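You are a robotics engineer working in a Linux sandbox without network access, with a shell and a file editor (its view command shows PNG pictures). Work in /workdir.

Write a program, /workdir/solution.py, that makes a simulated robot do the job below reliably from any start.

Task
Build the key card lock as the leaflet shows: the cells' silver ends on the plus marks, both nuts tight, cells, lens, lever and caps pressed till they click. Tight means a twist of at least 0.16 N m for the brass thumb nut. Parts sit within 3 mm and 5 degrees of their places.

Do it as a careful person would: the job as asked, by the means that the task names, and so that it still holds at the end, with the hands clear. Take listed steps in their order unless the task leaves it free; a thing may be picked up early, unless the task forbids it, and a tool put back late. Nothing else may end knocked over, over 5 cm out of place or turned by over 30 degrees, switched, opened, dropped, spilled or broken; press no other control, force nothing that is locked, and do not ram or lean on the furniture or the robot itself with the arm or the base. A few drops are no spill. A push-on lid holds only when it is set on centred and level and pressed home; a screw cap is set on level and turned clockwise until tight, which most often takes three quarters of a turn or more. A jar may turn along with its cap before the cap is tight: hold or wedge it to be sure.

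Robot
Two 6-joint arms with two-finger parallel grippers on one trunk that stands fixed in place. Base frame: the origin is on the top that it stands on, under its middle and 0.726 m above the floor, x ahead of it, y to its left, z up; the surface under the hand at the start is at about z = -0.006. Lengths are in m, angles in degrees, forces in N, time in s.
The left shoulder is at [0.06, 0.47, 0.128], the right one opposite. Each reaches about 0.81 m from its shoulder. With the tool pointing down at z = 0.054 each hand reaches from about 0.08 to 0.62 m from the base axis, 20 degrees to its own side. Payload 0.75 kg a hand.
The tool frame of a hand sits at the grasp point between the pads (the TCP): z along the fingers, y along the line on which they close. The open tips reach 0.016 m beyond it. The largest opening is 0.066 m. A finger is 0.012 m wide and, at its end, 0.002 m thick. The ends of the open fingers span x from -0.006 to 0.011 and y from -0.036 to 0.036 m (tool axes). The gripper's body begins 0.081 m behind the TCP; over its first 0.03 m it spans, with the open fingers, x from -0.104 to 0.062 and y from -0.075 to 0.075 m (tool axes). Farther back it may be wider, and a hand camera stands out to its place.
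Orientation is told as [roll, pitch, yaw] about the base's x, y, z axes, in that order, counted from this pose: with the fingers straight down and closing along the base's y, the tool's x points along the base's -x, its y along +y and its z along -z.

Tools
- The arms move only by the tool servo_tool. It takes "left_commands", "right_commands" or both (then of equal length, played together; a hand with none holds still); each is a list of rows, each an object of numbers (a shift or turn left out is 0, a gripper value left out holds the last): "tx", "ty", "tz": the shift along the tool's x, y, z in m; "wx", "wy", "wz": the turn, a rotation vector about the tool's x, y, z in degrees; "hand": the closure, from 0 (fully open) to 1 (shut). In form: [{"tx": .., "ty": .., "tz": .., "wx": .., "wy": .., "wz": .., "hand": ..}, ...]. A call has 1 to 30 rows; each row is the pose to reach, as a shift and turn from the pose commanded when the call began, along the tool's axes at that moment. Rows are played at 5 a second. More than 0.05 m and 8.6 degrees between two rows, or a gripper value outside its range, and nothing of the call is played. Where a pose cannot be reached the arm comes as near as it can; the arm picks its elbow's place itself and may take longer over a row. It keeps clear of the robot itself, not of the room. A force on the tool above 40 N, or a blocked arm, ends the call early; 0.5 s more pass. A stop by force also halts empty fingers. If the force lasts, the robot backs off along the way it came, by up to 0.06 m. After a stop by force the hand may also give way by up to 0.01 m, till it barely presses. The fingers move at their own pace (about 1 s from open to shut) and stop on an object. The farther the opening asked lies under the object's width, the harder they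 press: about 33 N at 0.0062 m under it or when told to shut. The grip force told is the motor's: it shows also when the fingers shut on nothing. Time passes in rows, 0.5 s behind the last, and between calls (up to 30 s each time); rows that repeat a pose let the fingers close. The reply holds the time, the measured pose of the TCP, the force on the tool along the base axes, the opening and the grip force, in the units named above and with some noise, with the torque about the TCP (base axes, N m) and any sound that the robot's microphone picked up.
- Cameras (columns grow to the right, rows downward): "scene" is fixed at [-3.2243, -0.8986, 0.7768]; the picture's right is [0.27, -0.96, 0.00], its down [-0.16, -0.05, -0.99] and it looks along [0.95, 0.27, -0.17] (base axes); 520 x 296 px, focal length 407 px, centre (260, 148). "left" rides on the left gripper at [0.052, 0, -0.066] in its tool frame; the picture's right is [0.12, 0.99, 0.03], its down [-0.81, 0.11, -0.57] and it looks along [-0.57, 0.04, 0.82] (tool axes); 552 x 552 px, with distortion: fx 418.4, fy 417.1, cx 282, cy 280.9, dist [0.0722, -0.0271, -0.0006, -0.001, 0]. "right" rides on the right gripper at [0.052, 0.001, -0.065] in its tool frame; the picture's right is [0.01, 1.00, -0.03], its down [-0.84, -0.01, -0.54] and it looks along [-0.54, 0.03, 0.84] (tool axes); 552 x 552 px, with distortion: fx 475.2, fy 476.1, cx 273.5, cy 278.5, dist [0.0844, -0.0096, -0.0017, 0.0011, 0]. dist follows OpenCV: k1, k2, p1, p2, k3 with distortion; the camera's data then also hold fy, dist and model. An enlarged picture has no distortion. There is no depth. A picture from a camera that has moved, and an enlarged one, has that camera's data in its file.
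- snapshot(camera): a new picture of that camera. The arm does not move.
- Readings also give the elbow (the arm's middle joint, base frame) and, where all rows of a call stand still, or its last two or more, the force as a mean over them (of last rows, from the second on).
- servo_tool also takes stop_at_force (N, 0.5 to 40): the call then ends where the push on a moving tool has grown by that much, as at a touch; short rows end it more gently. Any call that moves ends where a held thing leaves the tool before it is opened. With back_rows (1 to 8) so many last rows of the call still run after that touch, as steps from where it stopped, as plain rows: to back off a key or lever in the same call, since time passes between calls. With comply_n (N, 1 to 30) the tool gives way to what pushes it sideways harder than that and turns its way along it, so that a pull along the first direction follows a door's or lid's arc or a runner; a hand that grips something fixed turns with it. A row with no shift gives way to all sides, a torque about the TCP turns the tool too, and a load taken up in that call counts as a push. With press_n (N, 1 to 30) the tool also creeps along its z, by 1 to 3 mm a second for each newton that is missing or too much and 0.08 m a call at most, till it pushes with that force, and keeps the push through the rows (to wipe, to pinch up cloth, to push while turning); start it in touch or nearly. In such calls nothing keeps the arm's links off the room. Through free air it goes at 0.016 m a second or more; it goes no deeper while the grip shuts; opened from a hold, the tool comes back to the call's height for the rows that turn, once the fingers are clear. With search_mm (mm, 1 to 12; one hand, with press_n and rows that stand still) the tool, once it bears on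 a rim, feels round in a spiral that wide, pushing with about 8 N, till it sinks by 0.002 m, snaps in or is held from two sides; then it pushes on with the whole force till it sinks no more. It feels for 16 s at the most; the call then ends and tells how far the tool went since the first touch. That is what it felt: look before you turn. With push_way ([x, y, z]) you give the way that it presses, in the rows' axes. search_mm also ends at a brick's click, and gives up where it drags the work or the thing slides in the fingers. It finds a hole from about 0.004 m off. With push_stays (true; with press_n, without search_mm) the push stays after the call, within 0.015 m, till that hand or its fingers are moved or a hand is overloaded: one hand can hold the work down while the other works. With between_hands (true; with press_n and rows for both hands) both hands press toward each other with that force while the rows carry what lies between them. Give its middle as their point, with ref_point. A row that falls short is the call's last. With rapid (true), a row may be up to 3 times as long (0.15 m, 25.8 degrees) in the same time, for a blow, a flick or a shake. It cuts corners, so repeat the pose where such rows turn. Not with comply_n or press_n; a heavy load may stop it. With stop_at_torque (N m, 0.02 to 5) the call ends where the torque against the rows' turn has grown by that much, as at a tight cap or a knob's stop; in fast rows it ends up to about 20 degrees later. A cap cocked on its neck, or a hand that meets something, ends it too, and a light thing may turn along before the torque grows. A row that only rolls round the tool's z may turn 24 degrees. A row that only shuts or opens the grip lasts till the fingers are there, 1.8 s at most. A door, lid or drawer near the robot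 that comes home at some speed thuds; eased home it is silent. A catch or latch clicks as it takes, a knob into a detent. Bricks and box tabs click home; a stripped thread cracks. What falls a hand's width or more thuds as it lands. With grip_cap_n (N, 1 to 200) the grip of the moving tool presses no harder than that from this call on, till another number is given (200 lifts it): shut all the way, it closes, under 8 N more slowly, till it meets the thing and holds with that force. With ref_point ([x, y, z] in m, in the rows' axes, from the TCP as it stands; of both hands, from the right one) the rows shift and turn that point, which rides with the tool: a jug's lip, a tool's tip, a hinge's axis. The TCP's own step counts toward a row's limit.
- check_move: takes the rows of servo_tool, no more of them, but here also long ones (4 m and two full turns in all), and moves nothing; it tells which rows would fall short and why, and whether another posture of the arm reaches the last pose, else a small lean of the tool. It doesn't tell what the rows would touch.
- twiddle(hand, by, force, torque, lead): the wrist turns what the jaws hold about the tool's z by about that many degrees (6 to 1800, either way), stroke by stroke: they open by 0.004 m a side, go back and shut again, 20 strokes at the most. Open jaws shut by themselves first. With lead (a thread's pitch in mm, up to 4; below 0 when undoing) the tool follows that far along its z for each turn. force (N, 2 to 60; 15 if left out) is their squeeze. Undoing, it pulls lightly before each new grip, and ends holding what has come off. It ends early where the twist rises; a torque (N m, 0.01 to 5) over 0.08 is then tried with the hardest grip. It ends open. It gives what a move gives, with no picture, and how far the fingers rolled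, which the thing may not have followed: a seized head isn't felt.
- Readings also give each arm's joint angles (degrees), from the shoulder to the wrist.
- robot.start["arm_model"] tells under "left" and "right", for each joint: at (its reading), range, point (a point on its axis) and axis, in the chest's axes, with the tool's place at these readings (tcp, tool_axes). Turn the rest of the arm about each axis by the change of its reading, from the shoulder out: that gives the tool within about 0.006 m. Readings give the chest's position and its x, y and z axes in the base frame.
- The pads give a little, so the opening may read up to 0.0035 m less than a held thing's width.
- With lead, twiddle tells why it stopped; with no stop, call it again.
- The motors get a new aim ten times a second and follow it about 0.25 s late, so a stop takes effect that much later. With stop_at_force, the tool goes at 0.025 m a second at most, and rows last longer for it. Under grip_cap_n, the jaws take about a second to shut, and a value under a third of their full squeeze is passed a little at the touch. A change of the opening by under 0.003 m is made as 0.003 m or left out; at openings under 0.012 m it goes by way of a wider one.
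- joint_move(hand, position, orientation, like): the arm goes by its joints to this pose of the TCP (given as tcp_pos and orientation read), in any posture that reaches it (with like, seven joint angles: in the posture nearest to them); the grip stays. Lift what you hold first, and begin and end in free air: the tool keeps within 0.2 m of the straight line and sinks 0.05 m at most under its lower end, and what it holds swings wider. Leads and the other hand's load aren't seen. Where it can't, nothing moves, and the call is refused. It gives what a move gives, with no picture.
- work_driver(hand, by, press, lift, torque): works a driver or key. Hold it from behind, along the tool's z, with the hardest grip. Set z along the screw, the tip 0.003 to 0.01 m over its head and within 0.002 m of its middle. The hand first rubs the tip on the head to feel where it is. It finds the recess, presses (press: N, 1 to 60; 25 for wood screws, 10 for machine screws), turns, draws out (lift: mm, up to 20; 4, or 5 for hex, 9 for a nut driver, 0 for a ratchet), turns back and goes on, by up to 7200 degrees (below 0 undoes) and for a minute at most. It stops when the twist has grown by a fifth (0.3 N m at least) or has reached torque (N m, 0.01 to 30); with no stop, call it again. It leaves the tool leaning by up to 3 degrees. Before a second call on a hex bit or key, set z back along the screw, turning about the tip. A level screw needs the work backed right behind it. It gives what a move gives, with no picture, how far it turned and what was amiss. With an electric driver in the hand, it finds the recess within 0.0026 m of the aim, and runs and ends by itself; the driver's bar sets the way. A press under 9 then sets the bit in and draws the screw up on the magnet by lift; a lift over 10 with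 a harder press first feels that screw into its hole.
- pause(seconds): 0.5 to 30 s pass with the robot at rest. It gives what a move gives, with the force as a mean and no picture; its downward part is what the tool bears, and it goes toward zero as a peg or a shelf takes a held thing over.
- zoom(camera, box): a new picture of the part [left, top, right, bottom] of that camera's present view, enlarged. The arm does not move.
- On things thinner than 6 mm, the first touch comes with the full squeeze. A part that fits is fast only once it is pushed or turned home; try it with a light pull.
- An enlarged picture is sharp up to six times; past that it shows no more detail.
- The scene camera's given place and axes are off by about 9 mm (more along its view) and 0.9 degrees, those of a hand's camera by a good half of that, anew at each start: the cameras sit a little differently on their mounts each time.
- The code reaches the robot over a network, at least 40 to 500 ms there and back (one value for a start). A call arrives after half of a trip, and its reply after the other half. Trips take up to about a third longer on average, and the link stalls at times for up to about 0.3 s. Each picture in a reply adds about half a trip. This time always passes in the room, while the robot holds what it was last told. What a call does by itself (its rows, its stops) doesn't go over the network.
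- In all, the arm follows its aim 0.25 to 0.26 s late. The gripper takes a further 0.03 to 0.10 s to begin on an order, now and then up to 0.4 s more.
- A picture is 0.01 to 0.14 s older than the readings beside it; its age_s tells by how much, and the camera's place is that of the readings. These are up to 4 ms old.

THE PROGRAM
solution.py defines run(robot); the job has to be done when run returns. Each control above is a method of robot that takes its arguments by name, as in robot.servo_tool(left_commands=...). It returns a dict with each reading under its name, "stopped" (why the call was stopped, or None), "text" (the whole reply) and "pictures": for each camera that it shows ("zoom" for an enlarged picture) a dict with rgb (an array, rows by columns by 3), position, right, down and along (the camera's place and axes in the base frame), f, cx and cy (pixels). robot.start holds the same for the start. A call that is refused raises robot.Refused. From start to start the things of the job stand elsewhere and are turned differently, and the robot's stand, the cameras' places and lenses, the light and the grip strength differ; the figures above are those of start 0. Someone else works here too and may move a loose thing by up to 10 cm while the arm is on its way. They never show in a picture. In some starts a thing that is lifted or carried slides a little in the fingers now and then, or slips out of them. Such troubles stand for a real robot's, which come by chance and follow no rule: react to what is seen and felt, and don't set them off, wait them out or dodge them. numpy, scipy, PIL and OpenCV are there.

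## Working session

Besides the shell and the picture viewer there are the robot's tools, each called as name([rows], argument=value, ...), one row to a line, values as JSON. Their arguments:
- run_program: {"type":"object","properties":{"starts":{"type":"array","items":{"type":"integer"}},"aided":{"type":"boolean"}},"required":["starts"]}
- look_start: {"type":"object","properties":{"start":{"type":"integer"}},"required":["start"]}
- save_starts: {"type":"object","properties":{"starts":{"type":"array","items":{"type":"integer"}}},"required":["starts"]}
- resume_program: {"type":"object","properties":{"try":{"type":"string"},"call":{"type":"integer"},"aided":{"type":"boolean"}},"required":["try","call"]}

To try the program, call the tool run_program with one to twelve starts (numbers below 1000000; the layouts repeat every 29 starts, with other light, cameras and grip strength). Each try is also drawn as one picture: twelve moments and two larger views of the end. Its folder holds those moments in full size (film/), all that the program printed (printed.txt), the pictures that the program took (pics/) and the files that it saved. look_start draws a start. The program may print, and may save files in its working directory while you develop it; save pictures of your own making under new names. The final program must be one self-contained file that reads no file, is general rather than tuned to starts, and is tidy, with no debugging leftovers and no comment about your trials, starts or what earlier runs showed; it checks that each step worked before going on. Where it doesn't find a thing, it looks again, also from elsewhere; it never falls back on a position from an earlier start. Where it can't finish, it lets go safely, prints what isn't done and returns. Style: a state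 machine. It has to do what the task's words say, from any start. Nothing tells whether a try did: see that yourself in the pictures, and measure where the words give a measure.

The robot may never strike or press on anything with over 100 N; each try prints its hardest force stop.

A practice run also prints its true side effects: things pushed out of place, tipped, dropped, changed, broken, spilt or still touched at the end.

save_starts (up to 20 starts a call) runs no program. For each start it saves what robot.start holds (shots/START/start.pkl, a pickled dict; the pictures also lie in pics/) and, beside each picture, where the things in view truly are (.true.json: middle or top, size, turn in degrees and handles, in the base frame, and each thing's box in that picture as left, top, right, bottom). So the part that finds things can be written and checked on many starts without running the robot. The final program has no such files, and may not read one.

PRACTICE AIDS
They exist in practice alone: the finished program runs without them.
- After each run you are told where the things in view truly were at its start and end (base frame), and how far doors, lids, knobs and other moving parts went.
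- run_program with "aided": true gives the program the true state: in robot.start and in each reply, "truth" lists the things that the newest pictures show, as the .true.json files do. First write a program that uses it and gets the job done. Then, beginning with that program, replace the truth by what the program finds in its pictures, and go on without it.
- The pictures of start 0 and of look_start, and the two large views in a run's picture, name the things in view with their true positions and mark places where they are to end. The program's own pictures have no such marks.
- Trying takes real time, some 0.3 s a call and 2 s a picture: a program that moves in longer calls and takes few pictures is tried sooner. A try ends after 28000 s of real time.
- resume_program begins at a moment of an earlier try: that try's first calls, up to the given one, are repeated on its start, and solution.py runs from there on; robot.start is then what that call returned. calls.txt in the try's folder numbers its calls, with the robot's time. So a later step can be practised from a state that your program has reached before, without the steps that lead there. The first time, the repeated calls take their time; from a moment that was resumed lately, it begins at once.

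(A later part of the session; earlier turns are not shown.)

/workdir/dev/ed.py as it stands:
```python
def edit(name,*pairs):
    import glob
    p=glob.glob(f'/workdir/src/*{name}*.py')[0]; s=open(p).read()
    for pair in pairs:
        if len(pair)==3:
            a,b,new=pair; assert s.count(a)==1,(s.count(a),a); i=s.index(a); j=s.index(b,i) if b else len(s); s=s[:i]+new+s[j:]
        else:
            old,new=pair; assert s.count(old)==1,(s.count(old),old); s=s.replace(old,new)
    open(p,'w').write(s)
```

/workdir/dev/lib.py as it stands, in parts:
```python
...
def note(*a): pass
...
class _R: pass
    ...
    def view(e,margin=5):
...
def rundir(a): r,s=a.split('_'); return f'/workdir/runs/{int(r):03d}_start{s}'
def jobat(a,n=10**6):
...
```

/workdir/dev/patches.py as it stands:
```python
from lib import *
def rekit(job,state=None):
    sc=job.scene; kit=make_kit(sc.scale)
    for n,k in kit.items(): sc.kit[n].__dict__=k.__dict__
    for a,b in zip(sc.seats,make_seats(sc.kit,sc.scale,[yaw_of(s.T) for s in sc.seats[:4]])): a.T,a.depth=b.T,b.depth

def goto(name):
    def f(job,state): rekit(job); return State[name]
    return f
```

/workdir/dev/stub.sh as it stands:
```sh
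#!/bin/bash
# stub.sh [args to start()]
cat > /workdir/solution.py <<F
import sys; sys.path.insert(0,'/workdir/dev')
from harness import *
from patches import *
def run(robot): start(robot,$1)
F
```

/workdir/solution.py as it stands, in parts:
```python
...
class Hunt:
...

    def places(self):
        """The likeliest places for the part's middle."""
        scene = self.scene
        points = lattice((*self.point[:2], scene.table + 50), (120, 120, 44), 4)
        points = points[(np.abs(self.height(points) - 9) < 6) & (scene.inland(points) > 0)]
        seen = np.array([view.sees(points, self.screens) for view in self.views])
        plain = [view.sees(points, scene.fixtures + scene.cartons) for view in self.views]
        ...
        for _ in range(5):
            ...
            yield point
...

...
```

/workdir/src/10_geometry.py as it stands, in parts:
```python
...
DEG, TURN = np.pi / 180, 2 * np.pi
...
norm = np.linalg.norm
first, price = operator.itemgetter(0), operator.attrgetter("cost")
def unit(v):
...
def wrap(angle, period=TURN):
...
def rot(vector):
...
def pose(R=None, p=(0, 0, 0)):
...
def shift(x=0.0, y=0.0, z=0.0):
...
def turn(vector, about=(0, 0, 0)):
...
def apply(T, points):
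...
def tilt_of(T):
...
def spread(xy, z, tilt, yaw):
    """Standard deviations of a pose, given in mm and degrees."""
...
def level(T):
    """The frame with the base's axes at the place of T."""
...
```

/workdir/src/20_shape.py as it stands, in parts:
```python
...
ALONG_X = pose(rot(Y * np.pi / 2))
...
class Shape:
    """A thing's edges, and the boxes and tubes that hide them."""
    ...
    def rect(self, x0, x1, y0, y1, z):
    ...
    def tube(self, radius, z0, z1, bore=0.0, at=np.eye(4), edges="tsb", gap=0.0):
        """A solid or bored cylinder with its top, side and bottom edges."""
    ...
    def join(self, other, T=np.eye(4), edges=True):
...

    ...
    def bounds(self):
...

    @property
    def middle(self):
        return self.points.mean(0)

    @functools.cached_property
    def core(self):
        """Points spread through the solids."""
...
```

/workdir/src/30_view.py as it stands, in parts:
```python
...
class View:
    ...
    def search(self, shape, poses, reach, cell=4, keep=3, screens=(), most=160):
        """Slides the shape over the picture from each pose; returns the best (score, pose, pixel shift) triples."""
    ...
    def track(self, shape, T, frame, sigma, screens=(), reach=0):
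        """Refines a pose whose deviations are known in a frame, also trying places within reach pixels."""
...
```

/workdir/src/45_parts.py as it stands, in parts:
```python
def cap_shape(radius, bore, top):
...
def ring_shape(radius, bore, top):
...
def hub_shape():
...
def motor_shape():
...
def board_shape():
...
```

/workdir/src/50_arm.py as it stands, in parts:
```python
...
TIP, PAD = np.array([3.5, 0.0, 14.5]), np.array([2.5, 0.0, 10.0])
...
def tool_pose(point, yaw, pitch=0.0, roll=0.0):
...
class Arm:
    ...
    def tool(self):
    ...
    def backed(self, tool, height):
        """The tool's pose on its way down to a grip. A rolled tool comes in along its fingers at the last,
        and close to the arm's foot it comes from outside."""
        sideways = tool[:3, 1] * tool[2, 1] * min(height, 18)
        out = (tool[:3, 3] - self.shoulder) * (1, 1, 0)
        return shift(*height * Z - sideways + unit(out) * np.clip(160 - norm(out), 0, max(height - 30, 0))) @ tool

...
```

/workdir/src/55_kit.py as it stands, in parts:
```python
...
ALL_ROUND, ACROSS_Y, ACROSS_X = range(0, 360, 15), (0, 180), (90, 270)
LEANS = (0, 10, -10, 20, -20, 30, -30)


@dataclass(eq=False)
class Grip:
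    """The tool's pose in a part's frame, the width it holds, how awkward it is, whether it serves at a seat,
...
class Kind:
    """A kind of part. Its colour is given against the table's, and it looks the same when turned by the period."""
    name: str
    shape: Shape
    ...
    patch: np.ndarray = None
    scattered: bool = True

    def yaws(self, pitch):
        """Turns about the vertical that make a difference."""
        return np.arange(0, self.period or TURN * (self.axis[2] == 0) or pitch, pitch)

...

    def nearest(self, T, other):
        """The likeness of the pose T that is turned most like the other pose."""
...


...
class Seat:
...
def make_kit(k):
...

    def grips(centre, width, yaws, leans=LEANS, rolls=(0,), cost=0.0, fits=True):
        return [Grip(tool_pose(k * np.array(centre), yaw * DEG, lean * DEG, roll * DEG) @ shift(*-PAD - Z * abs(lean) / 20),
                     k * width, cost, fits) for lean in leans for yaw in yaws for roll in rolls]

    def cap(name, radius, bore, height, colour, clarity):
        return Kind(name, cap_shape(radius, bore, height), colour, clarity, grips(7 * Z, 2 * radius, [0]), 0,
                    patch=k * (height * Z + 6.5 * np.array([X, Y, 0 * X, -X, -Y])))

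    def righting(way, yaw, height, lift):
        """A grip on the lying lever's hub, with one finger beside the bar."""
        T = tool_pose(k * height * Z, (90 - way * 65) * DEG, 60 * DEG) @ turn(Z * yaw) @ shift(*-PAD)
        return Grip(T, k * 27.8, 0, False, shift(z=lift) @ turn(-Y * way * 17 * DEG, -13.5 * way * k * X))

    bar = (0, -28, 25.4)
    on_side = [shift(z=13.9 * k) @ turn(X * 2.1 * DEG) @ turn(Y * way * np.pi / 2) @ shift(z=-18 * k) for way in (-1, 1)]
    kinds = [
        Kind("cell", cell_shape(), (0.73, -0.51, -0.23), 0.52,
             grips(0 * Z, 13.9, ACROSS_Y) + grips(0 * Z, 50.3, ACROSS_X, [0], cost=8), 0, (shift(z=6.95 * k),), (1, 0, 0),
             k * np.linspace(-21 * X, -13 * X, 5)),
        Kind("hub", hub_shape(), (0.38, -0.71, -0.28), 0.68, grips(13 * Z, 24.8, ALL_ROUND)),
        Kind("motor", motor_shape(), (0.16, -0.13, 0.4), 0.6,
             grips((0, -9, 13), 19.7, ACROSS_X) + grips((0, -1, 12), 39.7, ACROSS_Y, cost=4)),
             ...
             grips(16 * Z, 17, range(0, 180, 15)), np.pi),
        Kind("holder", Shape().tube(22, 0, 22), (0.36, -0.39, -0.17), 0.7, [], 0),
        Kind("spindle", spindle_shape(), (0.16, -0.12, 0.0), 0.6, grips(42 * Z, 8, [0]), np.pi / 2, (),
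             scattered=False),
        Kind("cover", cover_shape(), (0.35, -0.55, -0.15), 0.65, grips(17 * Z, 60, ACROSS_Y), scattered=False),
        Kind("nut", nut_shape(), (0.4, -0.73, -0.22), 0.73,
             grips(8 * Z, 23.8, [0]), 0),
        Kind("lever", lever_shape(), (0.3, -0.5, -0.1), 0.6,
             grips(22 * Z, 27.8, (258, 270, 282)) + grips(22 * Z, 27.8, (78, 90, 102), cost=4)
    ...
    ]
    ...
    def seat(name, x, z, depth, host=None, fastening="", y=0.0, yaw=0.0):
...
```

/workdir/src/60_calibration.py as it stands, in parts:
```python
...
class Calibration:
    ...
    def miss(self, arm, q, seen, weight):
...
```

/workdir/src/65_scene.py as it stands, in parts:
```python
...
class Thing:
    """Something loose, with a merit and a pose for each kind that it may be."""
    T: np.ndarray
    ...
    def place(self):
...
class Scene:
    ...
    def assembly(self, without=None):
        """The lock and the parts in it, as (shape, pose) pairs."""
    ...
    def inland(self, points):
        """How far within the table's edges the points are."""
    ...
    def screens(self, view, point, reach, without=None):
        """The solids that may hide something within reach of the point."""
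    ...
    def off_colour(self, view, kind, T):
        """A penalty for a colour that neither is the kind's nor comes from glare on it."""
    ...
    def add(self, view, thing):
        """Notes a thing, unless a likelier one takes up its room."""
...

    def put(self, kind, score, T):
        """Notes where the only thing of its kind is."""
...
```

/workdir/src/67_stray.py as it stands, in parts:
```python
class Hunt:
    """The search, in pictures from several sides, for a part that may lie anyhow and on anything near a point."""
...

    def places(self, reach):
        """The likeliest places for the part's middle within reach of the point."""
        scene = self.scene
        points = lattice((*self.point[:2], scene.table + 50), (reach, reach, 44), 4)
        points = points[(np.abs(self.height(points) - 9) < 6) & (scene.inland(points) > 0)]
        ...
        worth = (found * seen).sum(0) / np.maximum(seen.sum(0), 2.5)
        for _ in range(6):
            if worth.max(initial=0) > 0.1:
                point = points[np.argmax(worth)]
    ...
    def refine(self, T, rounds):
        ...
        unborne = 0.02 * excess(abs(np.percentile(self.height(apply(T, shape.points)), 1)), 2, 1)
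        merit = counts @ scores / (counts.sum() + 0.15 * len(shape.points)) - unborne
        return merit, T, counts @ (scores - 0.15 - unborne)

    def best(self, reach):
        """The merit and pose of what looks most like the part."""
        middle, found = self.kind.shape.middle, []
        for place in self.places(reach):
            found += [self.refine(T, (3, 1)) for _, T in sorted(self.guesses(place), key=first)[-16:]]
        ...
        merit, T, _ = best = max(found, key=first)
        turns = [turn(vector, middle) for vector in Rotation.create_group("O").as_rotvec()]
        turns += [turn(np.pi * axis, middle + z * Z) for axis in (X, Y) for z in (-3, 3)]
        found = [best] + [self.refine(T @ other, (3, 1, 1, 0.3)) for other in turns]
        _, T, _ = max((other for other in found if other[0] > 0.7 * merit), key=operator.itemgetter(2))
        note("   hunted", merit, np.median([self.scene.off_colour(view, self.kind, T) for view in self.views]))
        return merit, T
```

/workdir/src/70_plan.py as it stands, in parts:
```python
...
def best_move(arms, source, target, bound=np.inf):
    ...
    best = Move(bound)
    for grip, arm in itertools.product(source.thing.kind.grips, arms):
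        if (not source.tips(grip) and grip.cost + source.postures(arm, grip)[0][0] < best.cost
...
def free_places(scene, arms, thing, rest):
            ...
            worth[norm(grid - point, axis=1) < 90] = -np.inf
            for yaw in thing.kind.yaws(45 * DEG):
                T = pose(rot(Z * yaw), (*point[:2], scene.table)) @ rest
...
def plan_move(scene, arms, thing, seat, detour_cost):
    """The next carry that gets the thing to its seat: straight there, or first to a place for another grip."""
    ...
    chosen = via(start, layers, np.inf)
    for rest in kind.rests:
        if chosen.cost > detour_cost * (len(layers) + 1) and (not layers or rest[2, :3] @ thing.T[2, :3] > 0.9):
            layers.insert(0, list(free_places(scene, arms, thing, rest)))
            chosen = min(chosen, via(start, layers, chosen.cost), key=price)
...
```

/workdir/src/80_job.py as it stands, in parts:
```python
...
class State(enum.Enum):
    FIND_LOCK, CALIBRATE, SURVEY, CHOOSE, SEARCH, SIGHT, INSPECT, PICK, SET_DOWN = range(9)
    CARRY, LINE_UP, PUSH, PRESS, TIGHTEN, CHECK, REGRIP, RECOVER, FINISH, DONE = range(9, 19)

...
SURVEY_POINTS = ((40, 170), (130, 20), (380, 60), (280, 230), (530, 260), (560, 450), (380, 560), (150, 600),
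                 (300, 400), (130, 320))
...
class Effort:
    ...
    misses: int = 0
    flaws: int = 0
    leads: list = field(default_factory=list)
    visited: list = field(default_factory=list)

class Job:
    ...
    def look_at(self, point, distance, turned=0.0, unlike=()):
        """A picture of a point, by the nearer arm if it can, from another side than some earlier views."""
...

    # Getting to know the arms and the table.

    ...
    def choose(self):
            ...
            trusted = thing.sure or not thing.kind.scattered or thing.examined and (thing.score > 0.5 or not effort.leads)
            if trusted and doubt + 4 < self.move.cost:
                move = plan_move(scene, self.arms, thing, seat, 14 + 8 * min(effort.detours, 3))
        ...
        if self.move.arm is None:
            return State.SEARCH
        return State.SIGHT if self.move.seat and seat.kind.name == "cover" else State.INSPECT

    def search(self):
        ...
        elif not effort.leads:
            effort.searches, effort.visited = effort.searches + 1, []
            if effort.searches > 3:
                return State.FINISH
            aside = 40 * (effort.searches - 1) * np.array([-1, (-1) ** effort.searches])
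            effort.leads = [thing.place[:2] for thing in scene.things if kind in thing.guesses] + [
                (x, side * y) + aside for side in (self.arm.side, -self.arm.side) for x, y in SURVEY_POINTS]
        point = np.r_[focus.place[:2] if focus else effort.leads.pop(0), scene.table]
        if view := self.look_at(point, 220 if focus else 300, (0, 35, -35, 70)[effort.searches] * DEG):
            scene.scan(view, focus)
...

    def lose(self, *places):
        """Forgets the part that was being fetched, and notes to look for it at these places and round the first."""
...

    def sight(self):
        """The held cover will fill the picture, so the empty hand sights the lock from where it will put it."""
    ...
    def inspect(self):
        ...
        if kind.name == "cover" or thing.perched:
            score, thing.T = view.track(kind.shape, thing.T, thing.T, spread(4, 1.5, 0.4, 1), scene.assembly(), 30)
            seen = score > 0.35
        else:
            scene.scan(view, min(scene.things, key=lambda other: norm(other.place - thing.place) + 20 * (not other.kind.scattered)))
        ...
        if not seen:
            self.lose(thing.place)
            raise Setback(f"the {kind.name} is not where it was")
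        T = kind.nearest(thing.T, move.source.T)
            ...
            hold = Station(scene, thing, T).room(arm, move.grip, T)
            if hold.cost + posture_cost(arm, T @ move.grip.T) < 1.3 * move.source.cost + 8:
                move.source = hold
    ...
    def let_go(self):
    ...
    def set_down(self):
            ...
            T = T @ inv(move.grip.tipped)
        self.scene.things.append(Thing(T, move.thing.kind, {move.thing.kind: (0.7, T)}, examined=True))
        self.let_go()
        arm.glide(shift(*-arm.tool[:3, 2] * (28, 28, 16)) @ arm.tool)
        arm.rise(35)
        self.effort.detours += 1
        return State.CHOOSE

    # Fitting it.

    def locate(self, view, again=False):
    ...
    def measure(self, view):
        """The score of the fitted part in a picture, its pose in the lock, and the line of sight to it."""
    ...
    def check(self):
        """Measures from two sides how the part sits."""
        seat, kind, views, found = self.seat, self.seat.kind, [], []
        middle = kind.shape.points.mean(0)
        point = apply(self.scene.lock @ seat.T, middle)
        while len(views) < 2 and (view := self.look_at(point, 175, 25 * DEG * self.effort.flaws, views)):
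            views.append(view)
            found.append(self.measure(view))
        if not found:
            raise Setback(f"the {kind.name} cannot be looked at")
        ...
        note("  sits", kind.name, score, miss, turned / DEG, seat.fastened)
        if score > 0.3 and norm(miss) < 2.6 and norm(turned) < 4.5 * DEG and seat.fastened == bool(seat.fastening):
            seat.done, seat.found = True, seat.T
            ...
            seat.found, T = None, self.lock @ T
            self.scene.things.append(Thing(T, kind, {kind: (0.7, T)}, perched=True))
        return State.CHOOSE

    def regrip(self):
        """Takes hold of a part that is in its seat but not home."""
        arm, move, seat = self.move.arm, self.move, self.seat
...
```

```bash
cd /workdir/dev; cat > e1.py <<'E'
from ed import edit
edit('stray',
('    def places(self, reach):\n        """The likeliest places for the part\'s middle within reach of the point."""','    def places(self):\n        """The likeliest places for the part\'s middle."""'),
('(reach, reach, 44)','(120, 120, 44)'),
('''        for _ in range(6):
            if worth.max(initial=0) > 0.1:''','''        worth *= 1 + 0.4 * np.exp(-np.square(norm((points - self.point)[:, :2], axis=1) / 50))
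        for _ in range(6):
            if worth.max(initial=0) > 0.45:'''),
('''        merit = counts @ scores / (counts.sum() + 0.15 * len(shape.points)) - unborne
''','''        tinge = 0.6 * max(np.median([scene.off_colour(view, self.kind, T) for view in self.views]) - 0.07, 0)
        merit = counts @ scores / (counts.sum() + 0.15 * len(shape.points)) - unborne - tinge
'''),
('''    def best(self, reach):
        """The merit and pose of what looks most like the part."""''','''    def best(self, places):
        """The merit and pose of what looks most like the part near these places."""'''),
('self.places(reach)','places'),
('        turns = [turn(vector, middle)','        found = [best]','''        turns = [turn(flip * X, middle) @ turn(yaw * Z) for flip in (0, np.pi) for yaw in self.kind.yaws(18 * DEG)]
        turns += [turn(np.pi * X, middle + z * Z) for z in (-3, 3)] + [turn(np.pi / 2 * a, middle) for a in (X, Y, -X, -Y)]
'''),
('        note("   hunted", merit, np.median([self.scene.off_colour(view, self.kind, T) for view in self.views]))','        note("   hunted", merit, tilt_of(T) / DEG, T[:3, 3])'))
edit('kit',
('LEANS = (0, 10, -10, 20, -20, 30, -30)\n','''LEANS = (0, 10, -10, 20, -20, 30, -30)
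STEEP, FROM_BELOW = (40, -40, 50, -50), (70, -70, 90, -90, 110, -110, 130, -130, 140, -140, 160, -160, 180)
'''),
('''    """A kind of part. Its colour is given against the table's, and it looks the same when turned by the period."""''',
'''    """A kind of part. Its colour is given against the table's, and it looks the same when turned by the period.
    The odd grips serve when it has tumbled."""'''),
('''    scattered: bool = True
''','''    scattered: bool = True
    odd_grips: list = field(default_factory=list)
    reversible: bool = False
'''),
('''    def nearest(self, T, other):''','''    @property
    def on_side(self):
        """How it rests on its side."""
        return shift(z=self.shape.bounds[1][0]) @ ALONG_X @ shift(z=-self.shape.middle[2])

    def nearest(self, T, other):'''),
('    def grips(centre','    def righting','''    def grips(centre, width, yaws, leans=LEANS, rolls=(0,), cost=0.0, fits=True):
        return [Grip(tool_pose(k * np.array(centre), yaw * DEG, lean * DEG, roll * DEG)
                     @ shift(*-PAD - 1.73 * abs(np.sin(2 * lean * DEG)) * Z), k * width, cost, fits)
                for lean in leans for yaw in yaws for roll in rolls]

    def odd(high, low, width, yaws=(0,), from_below=None):
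        return (grips(high * Z, width, yaws, STEEP, fits=False)
                + grips(low * Z, width, from_below or yaws, FROM_BELOW, fits=False))

    def cap(name, radius, bore, height, colour, clarity):
        return Kind(name, cap_shape(radius, bore, height), colour, clarity, grips(7 * Z, 2 * radius, [0]), 0,
                    patch=k * (height * Z + 6.5 * np.array([X, Y, 0 * X, -X, -Y])), odd_grips=odd(7.5, 4.5, 2 * radius))

    def ring(name, radius, bore, height, colour, clarity):
        return Kind(name, ring_shape(radius, bore, height), colour, clarity, grips(7 * Z, 2 * radius, [0]), 0,
                    odd_grips=odd(7.5, 4.5, 2 * radius), reversible=True)

'''),
('''grips(0 * Z, 13.9, ACROSS_Y) + grips(0 * Z, 50.3, ACROSS_X, [0], cost=8), 0, (shift(z=6.95 * k),), (1, 0, 0),
             k * np.linspace(-21 * X, -13 * X, 5)),''','''grips(0 * Z, 13.9, ACROSS_Y) + grips(0 * Z, 50.3, ACROSS_X, [0], cost=8)
             + [grip for x in (-14, 14) for grip in grips(x * X, 13.9, ACROSS_Y, (0, 25, -25), cost=5, fits=False)],
             0, (shift(z=6.95 * k),), (1, 0, 0), k * np.linspace(-21 * X, -13 * X, 5),
             odd_grips=grips(0 * Z, 13.9, ACROSS_Y, STEEP, fits=False)),'''),
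('        Kind("hub"','        Kind("holder"','''        Kind("hub", hub_shape(), (0.38, -0.71, -0.28), 0.68, grips(13 * Z, 24.8, ALL_ROUND),
             odd_grips=odd(13, 9, 24.8, ALL_ROUND, [yaw for yaw in ALL_ROUND if abs(wrap(yaw, 180)) < 50])),
        Kind("motor", motor_shape(), (0.16, -0.13, 0.4), 0.6,
             grips((0, -9, 13), 19.7, ACROSS_X) + grips((0, -1, 12), 39.7, ACROSS_Y, cost=4),
             odd_grips=odd(11, 9, 41, ACROSS_Y) + grips((0, -9, 11), 19.7, ACROSS_X, STEEP, fits=False)),
        Kind("board", board_shape(), (-0.46, -0.55, -0.57), 0.65, grips(9.5 * Z, 20, ALL_ROUND),
             odd_grips=odd(5, 2, 44, ACROSS_Y)),
        ring("spring ring", 19.9, 12.85, 10.9, (-0.16, 0.32, -0.3), 0.7),
        ring("coil", 15.9, 10.35, 10.5, (0.69, -0.44, -0.58), 0.72),
        Kind("key cylinder", Shape().tube(8.5, 0.5, 22.7).rect(-0.8, 0.8, -4.2, 4.2, 23), (0.31, -0.65, -0.23), 0.65,
             grips(16 * Z, 17, range(0, 180, 15)), np.pi, odd_grips=odd(14, 10, 17, range(0, 180, 15))),
'''),
('''np.pi / 2, (),
             scattered=False),''','''np.pi / 2, (),
             scattered=False, odd_grips=grips(40 * Z, 8, [0], STEEP) + odd(27, 27, 8), reversible=True),'''),
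('''0.73,
             grips(8 * Z, 23.8, [0]), 0),''','''0.73, grips(8 * Z, 23.8, [0]), 0, odd_grips=odd(9.5, 7, 23.8)),'''))
edit('scene',
('''    @property
    def score(self):''','''    @property
    def grips(self):
        return self.kind.grips + self.kind.odd_grips * self.perched

    @property
    def score(self):'''),
('''    """Something loose, with a merit and a pose for each kind that it may be."""''','''    """Something loose, with a merit and a pose for each kind that it may be. Perched, it may lie anyhow."""'''))
edit('plan',
('source.thing.kind.grips','source.thing.grips'),
('for yaw in thing.kind.yaws(45 * DEG):','for yaw in thing.kind.yaws(45 * DEG) if rest[2, 2] > 0.9 else np.arange(0, TURN, 45 * DEG):'),
('''    for rest in kind.rests:
        if chosen.cost > detour_cost * (len(layers) + 1) and (not layers or rest[2, :3] @ thing.T[2, :3] > 0.9):
''','''    rests = [rest for rest in kind.rests if rest is kind.rests[0] or rest[2, :3] @ thing.T[2, :3] > 0.8]
    for rest in rests + [kind.on_side] * (len(kind.rests) < 2 and kind.axis[2] > 0 and thing.T[2, 2] < 0.6).__index__():
        if chosen.cost > detour_cost * (len(layers) + 1):
'''))
edit('plan',('''    for rest in rests + [kind.on_side] * (len(kind.rests) < 2 and kind.axis[2] > 0 and thing.T[2, 2] < 0.6).__index__():
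''','''    if kind.odd_grips and kind.axis[2] and thing.T[2, 2] < 0.6:
        rests.append(kind.on_side)
    for rest in rests:
'''))
edit('arm',
('''A rolled tool comes in along its fingers at the last,
        and close to the arm's foot it comes from outside."""
        sideways = tool[:3, 1] * tool[2, 1] * min(height, 18)
''','''A rolled tool comes in along its fingers at the last,
        a leaning one keeps the grip in view, and close to the arm's foot it comes from outside."""
        sideways = tool[:3, 1] * tool[2, 1] * min(height, 18)
        sideways += tool[:3, 2] * (1, 1, 0) * max(height - 22, 0) * (abs(tool[2, 0]) > 0.55)
'''))
edit('job',
('''    FIND_LOCK, CALIBRATE, SURVEY, CHOOSE, SEARCH, SIGHT, INSPECT, PICK, SET_DOWN = range(9)
    CARRY, LINE_UP, PUSH, PRESS, TIGHTEN, CHECK, REGRIP, RECOVER, FINISH, DONE = range(9, 19)''',
'''    FIND_LOCK, CALIBRATE, SURVEY, CHOOSE, SEARCH, HUNT, SIGHT, INSPECT, PICK, SET_DOWN = range(10)
    CARRY, LINE_UP, PUSH, PRESS, TIGHTEN, CHECK, REGRIP, RECOVER, FINISH, DONE = range(10, 20)'''),
('''    flaws: int = 0
''','''    flaws: int = 0
    fallen: bool = False
'''),
('''    # Getting to know the arms''','''    def look_round(self, point, distance, count, turned=0.0):
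        """Up to count pictures of a point from different sides."""
        views = []
        while len(views) < count and (view := self.look_at(point, distance, turned, views)):
            views.append(view)
        return views

    # Getting to know the arms'''),
('''            if trusted and doubt + 4 < self.move.cost:''','''            if (thing.perched if effort.fallen else trusted) and doubt + 4 < self.move.cost:'''),
('''            return State.SEARCH
''','''            return State.HUNT if effort.fallen else State.SEARCH
'''),
('''            effort.searches, effort.visited = effort.searches + 1, []
            if effort.searches > 3:
                return State.FINISH
            aside = 40 * (effort.searches - 1) * np.array([-1, (-1) ** effort.searches])
            effort.leads = [thing.place[:2] for thing in scene.things if kind in thing.guesses] + [
                (x, side * y) + aside for side in (self.arm.side, -self.arm.side) for x, y in SURVEY_POINTS]
''','''            self.widen_search()
            if effort.fallen:
                return State.HUNT
'''),
('''(0, 35, -35, 70)[effort.searches]''','''(0, 35, -35)[effort.searches]'''),
('    def lose(self, *places):','    def sight(self)','''    def widen_search(self):
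        """Notes to look over the whole table once more; after two such rounds the part is taken to have tumbled."""
        effort, side = self.effort, self.arm.side
        effort.searches, effort.visited = effort.searches + 1, []
        effort.fallen |= effort.searches > 2
        aside = 40 * (effort.searches - 1) * np.array([-1, (-1) ** effort.searches])
        effort.leads = [thing.place[:2] for thing in self.scene.things if self.seat.kind in thing.guesses]
        effort.leads += [(x, way * y) + aside for way in (side, -side) for x, y in SURVEY_POINTS]

    def hunt(self):
        """Looks for a fallen part from several sides, first from afar and then closely."""
        scene, kind, effort = self.scene, self.seat.kind, self.effort
        if not effort.leads:
            if effort.searches > 1:
                return State.FINISH
            self.widen_search()
        point = np.r_[effort.leads.pop(0), scene.table + 15]
        scene.things = [thing for thing in scene.things if not thing.perched
                        and (thing.kind is not kind or thing.sure or norm(thing.place - point) > 30)]
        for distance, count, enough in ((250, 3, 0.3), (160, 4, 0.4)):
            views = self.look_round(point, distance, count, 20 * DEG * effort.setbacks)
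            hunt = Hunt(scene, views, kind, point)
            merit, T = hunt.best(hunt.places() if distance > 200 else [point]) if views else (0, None)
            if merit < enough:
                return State.HUNT
            point = apply(T, kind.shape.middle)
        inward = min((arm.shoulder - point for arm in self.arms), key=norm)
        if kind.reversible and T[:3, 2] @ (3 * Z + unit(inward)) < 0:
            T = T @ turn(np.pi * X, np.mean(kind.shape.bounds, 0))
        scene.things.append(Thing(T, kind, {kind: (0.7, T)}, perched=True))
        return State.CHOOSE

    def lose(self, *places, fallen=True):
        """Forgets the part that was being fetched, and notes to look for it at these places and round the first."""
        effort, self.held, self.seat.found = self.effort, None, None
        self.scene.things = [thing for thing in self.scene.things if thing is not self.move.thing]
        effort.searches, effort.visited, effort.fallen = 0, [], fallen
        rings = ((160, 6), (320, 10)) if fallen else ((90, 4),)
        around = [places[0] + far * rot(Z * k * TURN / count) @ X for far, count in rings for k in range(count)]
        effort.leads = [place[:2] for place in (*places, *around) if self.scene.inland(place) > -40]

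'''),
('''            score, thing.T = view.track(kind.shape, thing.T, thing.T, spread(4, 1.5, 0.4, 1), scene.assembly(), 30)
            seen = score > 0.35
''','''            screens = scene.screens(view, thing.place, 200, thing)
            score, thing.T = view.track(kind.shape, thing.T, level(thing.T), spread(4, 1.5, 0.4, 1), screens, 30)
            seen = score > (0.28 if thing.perched else 0.35)
'''),
('''            self.lose(thing.place)
''','''            self.lose(thing.place, fallen=thing.perched)
'''),
('''< 1.3 * move.source.cost + 8:''','''< (1.3 + self.effort.setbacks) * (move.source.cost + 6):'''),
('''        self.scene.things.append(Thing(T, move.thing.kind, {move.thing.kind: (0.7, T)}, examined=True))
        self.let_go()
''','''        self.scene.things.append(Thing(T, move.thing.kind, {move.thing.kind: (0.7, T)}, examined=True))
        self.effort.fallen = False
        self.let_go()
'''),
('''        self.effort.detours += 1
''','''        self.effort.detours += 1
        if move.thing.perched:
            move.thing = self.scene.things[-1]
            self.lose(T[:3, 3])
'''),
('''        seat, kind, views, found = self.seat, self.seat.kind, [], []
        middle = kind.shape.points.mean(0)
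''','''        seat, kind, middle = self.seat, self.seat.kind, self.seat.kind.shape.middle
'''),
('''        while len(views) < 2 and (view := self.look_at(point, 175, 25 * DEG * self.effort.flaws, views)):
            views.append(view)
            found.append(self.measure(view))
''','''        found = [self.measure(view) for view in self.look_round(point, 175, 2, 25 * DEG * self.effort.flaws)]
'''),
('''            self.scene.things.append(Thing(T, kind, {kind: (0.7, T)}, perched=True))
        return State.CHOOSE

    def regrip''','''            self.scene.things.append(Thing(T, kind, {kind: (0.7, T)}, perched=True))
            self.effort.fallen = True
        return State.CHOOSE

    def regrip'''))
E
python e1.py; sed -i 's/m,T=Hunt(\(.*\))\.best(100)/H=Hunt(\1); m,T=H.best(H.places())/' t_hunt.py; cat t_smoke.py; grep -n "SETBACK" -B6 -A12 ../runs/023_start100/log.txt | sed -n 1,60p | cut -c1-150
```

```text
from lib import *
from patches import *
a='21_101'; n0=min(k for k in (int(os.path.basename(f)[:-4]) for f in glob.glob(rundir(a)+'/st/*.pkl')) if k>0); job=jobat(a,n0); sc=job.scene; rekit(job)
sc.fixtures.insert(1,(walls_shape(),sc.lock)); V=[v for n,_,v in views(a,job,lambda n:45<n<=n0)]
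sc.find_cartons(V); print([(T[:2,3],S.bounds[1]) for S,T in sc.cartons]); sc.scan(V[3])
for th in sc.named('cell'):
    t0=time.time(); m=plan_move(sc,job.arms,th,sc.seats[3],14); print(th.place,m.cost,m.seat is not None,180-tilt_of(m.source.T@m.grip.T)/DEG,time.time()-t0)
print(len(plan_route(sc,m.arm,m.arm.reach(shift(z=55)@m.source.T@m.grip.T),np.zeros((0,3)))))
144-   off 0.93 4.35
145-  # 94
146-  seen cell 0.77 [0.3 -0.55 -1.49 -0. 0.02 -0.14]
147-PICK cell @94 t=139
148-  # 96
149-  close 0.02 [-0.73 -0.75 -0.08 -0. 0.01 -0.64]
150:SETBACK the cell has moved
151-RECOVER cell @96 t=145
152-CHOOSE cell @97 t=146
153-  plan cell left cost 3 (0,3) gaps 27,20 from [496. 433.] to seat lean 0
154-INSPECT cell @97 t=146
155-   route 0 7
156-   off 0.96 2.25
157-  # 100
158:SETBACK the cell is not where it was
159-RECOVER cell @100 t=149
160-CHOOSE cell @101 t=152
161-  plan cell left cost 3 (0,3) gaps 27,20 from [500. 304.] to seat lean 0
162-INSPECT cell @101 t=152
163-   route 0 7
164-   off 0.39 4.67
165-  # 103
166-  seen cell 0.75 [-0.14 -0.13 -0.28 0. 0.23 0. ]
167-PICK cell @103 t=156
168-  # 105
169-  close 0.73 [-0.34 0.36 -0.05 -0. -0.09 0.14]
170-   off 0.42 1.75
--
868-  landed [-0.33 0.09 0.12]
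869-  gripped 22.00 22.58 [-0.61 -0.07 -0.58 0.02 -0.1 -0.08] [0.4 0.2 2.6]
870-  # 546
871-  held 0.68 22.00 [-0.62 -0.02 -0.14 0.01 -0.56 -0.09]
872-CARRY nut @546 t=874
873-   route 1 4.00
874:SETBACK the left arm stopped: stopped (left hand): the held thing left the tool; the commanded pose is now the measured one
875-RECOVER nut @547 t=876
876-CHOOSE nut @550 t=881
877-  plan nut none
878-SEARCH nut @550 t=881
879-   route 0 7
880-   off 0.41 2.68
881-  # 553
882-CHOOSE nut @553 t=884
883-  plan nut none
884-SEARCH nut @553 t=884
885-   route 0 7
886-   off 0.84 3.86
```

```bash
cd /workdir/dev; cat > e2.py <<'E'
from ed import edit
edit('stray',('(scores - 0.15 - unborne)','(scores - 0.15 - unborne - tinge)'))
edit('job',
('''        self.scene.things.append(Thing(T, move.thing.kind, {move.thing.kind: (0.7, T)}, examined=True))
        self.effort.fallen = False
''','''        if move.thing.perched:
            self.lose(T[:3, 3])
        else:
            self.scene.note(move.thing.kind, T)
'''),
('''        if move.thing.perched:
            move.thing = self.scene.things[-1]
            self.lose(T[:3, 3])
''',''),
('        scene.things.append(Thing(T, kind, {kind: (0.7, T)}, perched=True))\n        return State.CHOOSE\n\n    def lose','        scene.note(kind, T, perched=True)\n        return State.CHOOSE\n\n    def lose'),
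('effort.fallen = 0, [], fallen\n','effort.fallen = 0, [], fallen and self.seat.kind.name != "cover"\n'),
('        if score > 0.3 and norm(miss) < 2.6','        return State.CHOOSE\n\n    def regrip','''        error = max(norm(miss) / 2.6, norm(turned) / (4.5 * DEG))
        if score > 0.3 and seat.fastened == bool(seat.fastening) and error < 1 + 0.4 * seat.fastened * effort.flaws:
            seat.done, seat.found = True, seat.T
            return State.CHOOSE
        effort.flaws += 1
        if effort.flaws > 7:
            return State.FINISH
        if effort.flaws < 1 + (score < 0.3 or error < 1.5 and not seat.fastening) + 2 * seat.fastened:
            return State.CHECK
        seat.fastened = False
        if score < 0.3:
            self.lose(point)
        elif seat.fastening == "thread" and norm(miss[:2]) < 2:
            return State.TIGHTEN
        elif miss[2] < seat.depth - 2 and norm(turned) < 12 * DEG and effort.flaws % 2:
            seat.found = T
            return State.REGRIP
        else:
            self.lose(point)
            self.scene.note(kind, self.lock @ T, perched=True)
'''),
('        seat, kind, middle = self.seat, self.seat.kind, self.seat.kind.shape.middle\n','        seat, kind, middle, effort = self.seat, self.seat.kind, self.seat.kind.shape.middle, self.effort\n'),
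('175, 2, 25 * DEG * self.effort.flaws','175, 2, 25 * DEG * effort.flaws'))
edit('scene',('    def put(self, kind','''    def note(self, kind, T, perched=False):
        self.things.append(Thing(T, kind, {kind: (0.7, T)}, True, perched))

    def put(self, kind'''))
E
python e2.py; sed -i 's/scene\.note(/scene.expect(/; s/def note(self, kind/def expect(self, kind/' ../src/*.py
cat > stats.py <<'E'
import sys,glob,re,numpy as np,collections
D=collections.defaultdict(lambda:collections.defaultdict(list))
for r in sys.argv[1:]:
    for f in glob.glob(f'/workdir/runs/{int(r):03d}_*/log.txt'):
        k=None
        for l in open(f):
            m=re.match(r'[A-Z_]+ (.*) @',l)
            if m: k=m[1]; continue
            w=l.split(); x=[float(a) for a in re.findall(r'-?\d+\.\d*',l)]
            if not w or not k: continue
            if w[0] in('seen','close','held','located'): D[k][w[0]].append(x[0])
            if w[0]=='sits': D[k]['sits'].append(x[0]); D[k]['-miss'].append(np.linalg.norm(x[1:4])); D[k]['-turn'].append(np.linalg.norm(x[4:7]))
for k,d in D.items(): print(f'{k:12s}',' | '.join(f"{a} "+' '.join('%.2f'%v for v in sorted(b,reverse=a[0]=='-')[:2])+' (%.2f)'%np.median(b) for a,b in d.items()))
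E
python stats.py 21 23 25
```

```text
cell         seen 0.46 0.60 (0.75) | close 0.01 0.02 (0.67) | held 0.45 0.47 (0.64) | located 0.42 0.43 (0.66) | sits 0.61 0.62 (0.71) | -miss 5.62 1.55 (0.55) | -turn 179.14 1.14 (0.57)
hub          seen 0.67 0.67 (0.69) | close 0.67 0.69 (0.71) | held 0.56 0.59 (0.77) | located 0.59 0.60 (0.72) | sits 0.73 0.73 (0.76) | -miss 0.69 0.52 (0.43) | -turn 0.99 0.97 (0.73)
motor        seen 0.64 0.67 (0.72) | close 0.56 0.57 (0.62) | held 0.48 0.48 (0.64) | located 0.55 0.57 (0.63) | sits 0.63 0.63 (0.67) | -miss 0.67 0.54 (0.48) | -turn 1.35 1.30 (1.16)
board        seen 0.66 0.70 (0.71) | close 0.62 0.67 (0.68) | held 0.57 0.58 (0.63) | located 0.45 0.50 (0.58) | sits 0.63 0.64 (0.67) | -miss 1.75 0.72 (0.42) | -turn 2.55 0.92 (0.61)
spring ring  seen 0.62 0.63 (0.66) | close 0.67 0.69 (0.71) | held 0.55 0.55 (0.60) | located 0.54 0.55 (0.63) | sits 0.74 0.76 (0.79) | -miss 1.28 1.27 (1.08) | -turn 0.76 0.68 (0.61)
coil         seen 0.47 0.50 (0.70) | close 0.67 0.71 (0.73) | held 0.54 0.57 (0.70) | located 0.49 0.51 (0.58) | sits 0.72 0.73 (0.75) | -miss 4.02 3.01 (1.23) | -turn 1.97 1.81 (1.54)
key cylinder seen 0.63 0.64 (0.67) | close 0.62 0.64 (0.70) | held 0.51 0.52 (0.63) | located 0.52 0.53 (0.59) | sits 0.64 0.65 (0.73) | -miss 0.73 0.68 (0.43) | -turn 0.54 0.52 (0.41)
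spindle      seen 0.80 0.81 (0.83) | close 0.62 0.65 (0.71) | held 0.62 0.66 (0.77) | located 0.53 0.54 (0.60) | sits 0.66 0.67 (0.68) | -miss 1.63 1.55 (1.52) | -turn 3.33 1.72 (1.58)
cover        located 0.47 0.50 (0.68) | seen 0.72 0.76 (0.78) | close 0.63 0.71 (0.75) | held 0.44 0.47 (0.66) | sits 0.75 0.78 (0.79) | -miss 1.87 1.56 (1.46) | -turn 0.46 0.44 (0.39)
nut          seen 0.42 0.44 (0.59) | close 0.52 0.54 (0.60) | held 0.49 0.53 (0.62) | located 0.52 0.54 (0.65) | sits 0.46 0.58 (0.61) | -miss 6.40 1.31 (0.82) | -turn 0.81 0.73 (0.58)
lever        seen 0.47 0.55 (0.57) | close 0.48 0.50 (0.54) | held 0.45 0.51 (0.57) | located 0.54 0.55 (0.67) | sits 0.27 0.44 (0.48) | -miss 4.91 4.22 (2.23) | -turn 5.60 5.01 (3.79)
keyhole cap  seen 0.51 0.74 (0.74) | close 0.00 0.64 (0.69) | held 0.56 0.62 (0.70) | located 0.55 0.59 (0.64) | sits 0.62 0.63 (0.63) | -miss 0.44 0.42 (0.42) | -turn 0.28 0.15 (0.15)
lens         seen 0.53 0.58 (0.64) | close 0.55 0.66 (0.69) | held 0.44 0.60 (0.66) | located 0.49 0.50 (0.64) | sits 0.54 0.63 (0.65) | -miss 2.31 1.57 (1.06) | -turn 0.36 0.33 (0.27)
lever cap    seen 0.50 0.61 (0.61) | close 0.51 0.59 (0.59) | held 0.53 0.58 (0.65) | located 0.52 0.56 (0.61) | sits 0.62 0.63 (0.63) | -miss 0.61 0.37 (0.37) | -turn 0.40 0.21 (0.21)
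```

```bash
cd /workdir/dev; sed -i 's/error < 1 + 0.4 \* seat.fastened \* effort.flaws:/error < (1.4 if seat.fastened and effort.flaws else 1):/' ../src/80_job.py
cat > t_odd.py <<'E'
from lib import *
from patches import *
a='23_102'; rng=np.random.default_rng(1); seen=set()
for l in open(rundir(a)+'/log.txt'):
    if not l.startswith('INSPECT'): continue
    name=l[8:l.index(' @')]
    if name in seen or name in('cell','cover','lever') or sys.argv[1:] and name not in sys.argv[1:]: continue
    seen.add(name); job=jobat(a,int(l.split('@')[1].split()[0])); rekit(job); sc=job.scene; th=job.move.thing; k=th.kind; th.perched=True; p=th.place.copy()
    for tilt in (90,180)[:2-k.reversible]:
        R=pose(rot(Z*rng.uniform(0,6))@rot(Y*tilt*DEG)); th.T=shift(*p[:2],sc.table-apply(R,k.shape.points)[:,2].min())@R
        t0=time.time(); m=plan_move(sc,job.arms,th,job.seat,14)
        print(name,tilt,p[:2].round(),'%.0f'%m.cost,*(['%.0f %.0f'%(m.source.cost,m.target.cost),'seat' if m.seat else 'tilt %.0f'%(tilt_of(m.target.T)/DEG),'lean %.0f %.0f'%tuple(180-tilt_of(h.T@m.grip.T)/DEG for h in(m.source,m.target))] if m.arm else []),'%.0fs'%(time.time()-t0),flush=True)
E
timeout 550 python t_odd.py
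```

```text
hub 90 [ 81. 204.] 34 8 11 tilt 0 lean 40 50 4s
hub 180 [ 81. 204.] 70 12 8 tilt 90 lean 50 40 17s
motor 90 [ 541. -284.] 48 0 0 tilt 90 lean 0 0 3s
motor 180 [ 541. -284.] inf 0s
board 90 [514. 332.] 35 11 9 tilt 0 lean 50 40 2s
board 180 [514. 332.] 74 14 11 tilt 90 lean 40 50 3s
spring ring 90 [ 221. -417.] 48 21 13 tilt 0 lean 40 50 4s
coil 90 [265. 364.] 49 0 0 tilt 90 lean 0 0 5s
key cylinder 90 [ 255. -203.] 34 8 11 tilt 0 lean 40 50 2s
key cylinder 180 [ 255. -203.] 67 8 11 tilt 90 lean 40 50 11s
spindle 90 [ 326. -218.] 27 16 11 seat lean 40 50 1s
nut 90 [240. 299.] 35 8 12 tilt 0 lean 40 50 3s
nut 180 [240. 299.] 67 8 11 tilt 90 lean 40 50 9s
keyhole cap 90 [181. 396.] 34 8 11 tilt 0 lean 40 50 3s
keyhole cap 180 [181. 396.] 68 8 11 tilt 90 lean 40 50 9s
lens 90 [362. 416.] 44 20 8 tilt 0 lean 52 40 4s
lens 180 [362. 416.] 68 8 11 tilt 90 lean 40 50 9s
lever cap 90 [ 393. -280.] 48 0 0 tilt 90 lean 0 0 7s
lever cap 180 [ 393. -280.] 66 8 11 tilt 90 lean 40 50 7s
```

```bash
cd /workdir/dev; cat > e3.py <<'E'
from ed import edit
edit('kit',('    @property\n    def on_side','    def nearest','''    def lying(self, angle):
        """How it rests when it is tipped over by this angle."""
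        T = turn(Y * angle) @ shift(z=-self.shape.middle[2])
        return shift(z=-apply(T, self.shape.points)[:, 2].min()) @ T

'''))
edit('plan',('''    if kind.odd_grips and kind.axis[2] and thing.T[2, 2] < 0.6:
        rests.append(kind.on_side)
''','''    if kind.odd_grips and kind.axis[2]:
        rests += [kind.lying(angle) for angle in (np.pi / 2, np.pi) if tilt_of(thing.T) > angle - 40 * DEG]
'''))
E
python e3.py; python t_odd.py motor; ./stub.sh "stop=lambda s,j:j.effort.setbacks>6 or j.effort.searches>0 or j.seat.kind.name=='lever',resume='/workdir/runs/023_start100/st/546.pkl',patch=rekit"
```

```text
motor 90 [ 541. -284.] 37 11 11 tilt 0 lean 40 50 1s
motor 180 [ 541. -284.] 81 0 0 tilt 180 lean 0 0 7s
```

resume_program(try="023_start100", call=546)

```text
start 100: the program ran to its end; ended at 1234 s after 169 calls; force stops 0; side effects: none; picture: runs/030_start100/film.png
truly, at the start (base frame, m): circuit board middle [0.152, 0.128, -0.002], turned -6.0 degrees; reader coil middle [0.073, -0.262, -0.003], turned -135.0 degrees; lock motor middle [0.433, -0.35, 0.0], turned -40.0 degrees; lever hub middle [0.154, -0.21, 0.0], turned -34.0 degrees; spring ring middle [0.143, 0.033, -0.003], turned -6.0 degrees; square spindle middle [0.295, -0.203, 0.021], turned -9.0 degrees; lock cover middle [0.392, 0.057, 0.008], turned 90.0 degrees; orange lock cell middle [0.224, -0.281, -0.002], turned -151.0 degrees; orange lock cell middle [0.218, 0.2, -0.002], turned 133.0 degrees; orange lock cell middle [0.499, 0.305, -0.002], turned 93.0 degrees; brass thumb nut middle [0.196, 0.493, -0.002], turned 15.0 degrees; brass thumb nut middle [0.123, -0.136, -0.002], turned 41.0 degrees; reader lens middle [0.347, -0.295, -0.002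], turned 6.0 degrees; door lever middle [0.452, -0.266, 0.002], turned -14.0 degrees; lever cap middle [0.307, 0.372, -0.003], turned 62.0 degrees; wooden spindle holder middle [0.295, -0.203, 0.002], turned -117.0 degrees
truly, at the end (base frame, m): spring ring middle [0.275, 0.017, 0.034], turned -120.0 degrees; square spindle middle [0.276, 0.017, 0.048], turned -93.0 degrees; lock cover middle [0.285, 0.096, 0.037], turned -97.0 degrees; brass thumb nut middle [0.266, -0.058, 0.055], turned -100.0 degrees; brass thumb nut middle [0.305, 0.248, 0.055], turned -38.0 degrees; reader lens middle [0.347, -0.295, -0.002], turned 6.0 degrees; door lever middle [0.452, -0.266, 0.002], turned -14.0 degrees; lever cap middle [0.307, 0.372, -0.003], turned 62.0 degrees; wooden spindle holder middle [0.294, -0.203, 0.002], turned -109.0 degrees; card lock leaflet middle [0.581, 0.005, 0.12], turned -103.0 degrees; carton of spare cells middle [0.573, 0.624, 0.019], turned -89.0 degrees; carton of blank cards middle [0.473, -0.477, 0.022], turned -94.0 degrees
set_down: the left arm stopped: stopped (left hand): the held thing left the tool; the commanded pose is now the measured one
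sim 1234 real 425 cpu 75
```

```bash
cd /workdir/runs; grep -v "^   route\|^   off\|^  #\|trim\|stroke" 030_start100/log.txt | cut -c1-140 | head -70
```

```text
SET_DOWN nut @0 t=0
SETBACK the left arm stopped: stopped (left hand): the held thing left the tool; the commanded pose is now the measured one
RECOVER nut @1 t=876
CHOOSE nut @4 t=881
  plan nut none
HUNT nut @4 t=881
   place [378.98 362.41 2.89] 1.39
   place [402.98 354.41 -1.11] 0.80
   place [358.98 378.41 6.89] 0.62
   place [358.98 346.41 6.89] 0.62
   place [318.98 386.41 -1.11] 0.56
   place [394.98 382.41 -1.11] 0.56
   hunted 0.53 177.63 [383.26 358.98 6.58]
   hunted 0.51 179.20 [383.47 358.63 5.21]
CHOOSE nut @20 t=913
  plan nut left cost 67 (8,11) gaps 37,37 from [383. 359.] to [ 63. 160.] lean 41
INSPECT nut @20 t=913
  seen nut 0.70 [-0.47 0.11 -2.01 -0.01 0.09 0. ]
PICK nut @22 t=946
  close 0.70 [0.27 -0.07 -0.46 -0.04 0.01 0. ]
  glided [-0.16 -0.39 0.98]
  landed [-0.16 -0.39 0.98]
  gripped 22.20 22.58 [-0.23 -0.33 -0.5 0.02 -0.17 -0.06] [-1.4 0.3 2.8]
  held 0.61 22.20 [-0.31 -0.02 -0.69 -0.06 0.36 -0.12]
SET_DOWN nut @29 t=955
  held 0.54 22.20 [0.18 0. -1.13 0.4 -1.64 0.26]
  down [-0.7 1.01 -0.25 -0.12 -0.23 0.22] [-3.4 2. 8.1]
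CHOOSE nut @41 t=973
  plan nut none
HUNT nut @41 t=973
   place [75.34 160. 2.89] 2.24
   place [99.34 152. -1.11] 0.95
   place [59.34 140. -1.11] 0.92
   place [31.34 48. 70.89] 0.86
   place [91.34 180. 6.89] 0.86
   place [3.34 60. 78.89] 0.81
   hunted 0.51 89.36 [67.7 158.3 4.78]
   hunted 0.50 89.80 [67.57 158.66 3.77]
CHOOSE nut @57 t=1005
  plan nut left cost 42 (11,8) gaps 37,37 from [ 68. 159.] to [130. 100.] lean 50
INSPECT nut @57 t=1005
  seen nut 0.70 [1.82 0.03 2.9 -0.04 -0.02 0. ]
PICK nut @59 t=1013
  close 0.57 [-0.63 -0.31 -0.69 0.71 -0.24 0. ]
  glided [-0.1 0.5 0.2]
  landed [-0.1 0.5 0.2]
  gripped 22.00 22.58 [-0.3 0.49 -0.18 -0.27 -0.1 -0.01] [1.6 -1.4 2.3]
  held 0.63 22.00 [0.9 -0.02 -0.02 -0.14 -2.79 0.11]
SET_DOWN nut @66 t=1022
  held 0.75 22.00 [0.49 -0.04 0.41 -0.58 -1.57 -0.27]
  down [0.36 -0.78 -0.89 0.28 0.09 0.13] [-0.1 1.5 7.7]
CHOOSE nut @75 t=1035
  plan nut none
HUNT nut @75 t=1035
   place [138. 100. -1.11] 1.77
   place [114. 104. 6.89] 1.03
   place [138. 124. 6.89] 0.79
   place [122. 80. -1.11] 0.73
   place [10. 44. 78.89] 0.65
   place [162. 108. -1.11] 0.61
   hunted 0.68 1.60 [133.1 99.93 -7.08]
   hunted 0.61 0.07 [132.11 100.23 -8.11]
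CHOOSE nut @97 t=1077
  plan nut right cost 1 (0,1) gaps 37,30 from [132. 100.] to seat lean 0
INSPECT nut @97 t=1077
  seen nut 0.70 [0.96 -0.89 1.58 0.05 0.03 -0. ]
PICK nut @101 t=1086
  close 0.69 [-0.28 0.4 -0.33 0.04 0.09 0. ]
  glided [-0.15 -0.22 1.16]
  landed [-0.15 -0.22 1.16]
```

```bash
cd /workdir/dev; ./stub.sh "stop=lambda s,j:j.effort.setbacks>8 or j.effort.searches>1"; cat > digest.py <<'E'
import sys,glob,re,collections
for r in sys.argv[1:]:
    for f in sorted(glob.glob(f'/workdir/runs/{int(r):03d}_*/log.txt')):
        ev=[]; st=None; cnt=collections.Counter(); prev=None
        for l in open(f):
            m=re.match(r'([A-Z_]+) (.*) @(\d+)',l)
            if m:
                prev,st=st,m
                if m[1] in('SEARCH','HUNT','SET_DOWN','PRESS','REGRIP') or prev and (prev[1],m[1]) in(('PUSH','LINE_UP'),('CHECK','CHECK'),('CHECK','TIGHTEN')):
                    key=f'{m[1].lower()} {m[2]}'
                    if not cnt[key]: ev.append((key,m[3]))
                    cnt[key]+=1
            elif l.startswith('SETBACK'): ev.append(('!'+st[1].lower()+': '+re.sub(r'the |stopped \(.*?\): |; the comm.*','',l[8:].strip())[:60],st[3]))
            elif 'SOUND' in l and re.search('thud|crack',l): ev.append(('!'+l.strip()[:50],st[3]))
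            elif 'Traceback' in l: ev.append(('!CRASH',st[3]))
            elif l.startswith('   route') and float(l.split()[2])<-3: ev.append((f'route{float(l.split()[2]):.0f}',st[3]))
            elif l.startswith('  sits'):
                x=[float(a) for a in re.findall(r'-?\d+\.\d*',l)]; a,b=(sum(v*v for v in x[i:i+3])**.5 for i in(1,4))
                if x[0]<.4 or a>2.3 or b>3.5: ev.append((f'sits {st[2]} {x[0]} {a:.1f}mm {b:.1f}deg',st[3]))
        print(f.split('/')[3][9:],st[1],st[2],'|','; '.join(f"{k}{' x%d'%cnt[k] if cnt[k]>1 else ''} @{n}" for k,n in ev))
E
```

```text
(no output)
```

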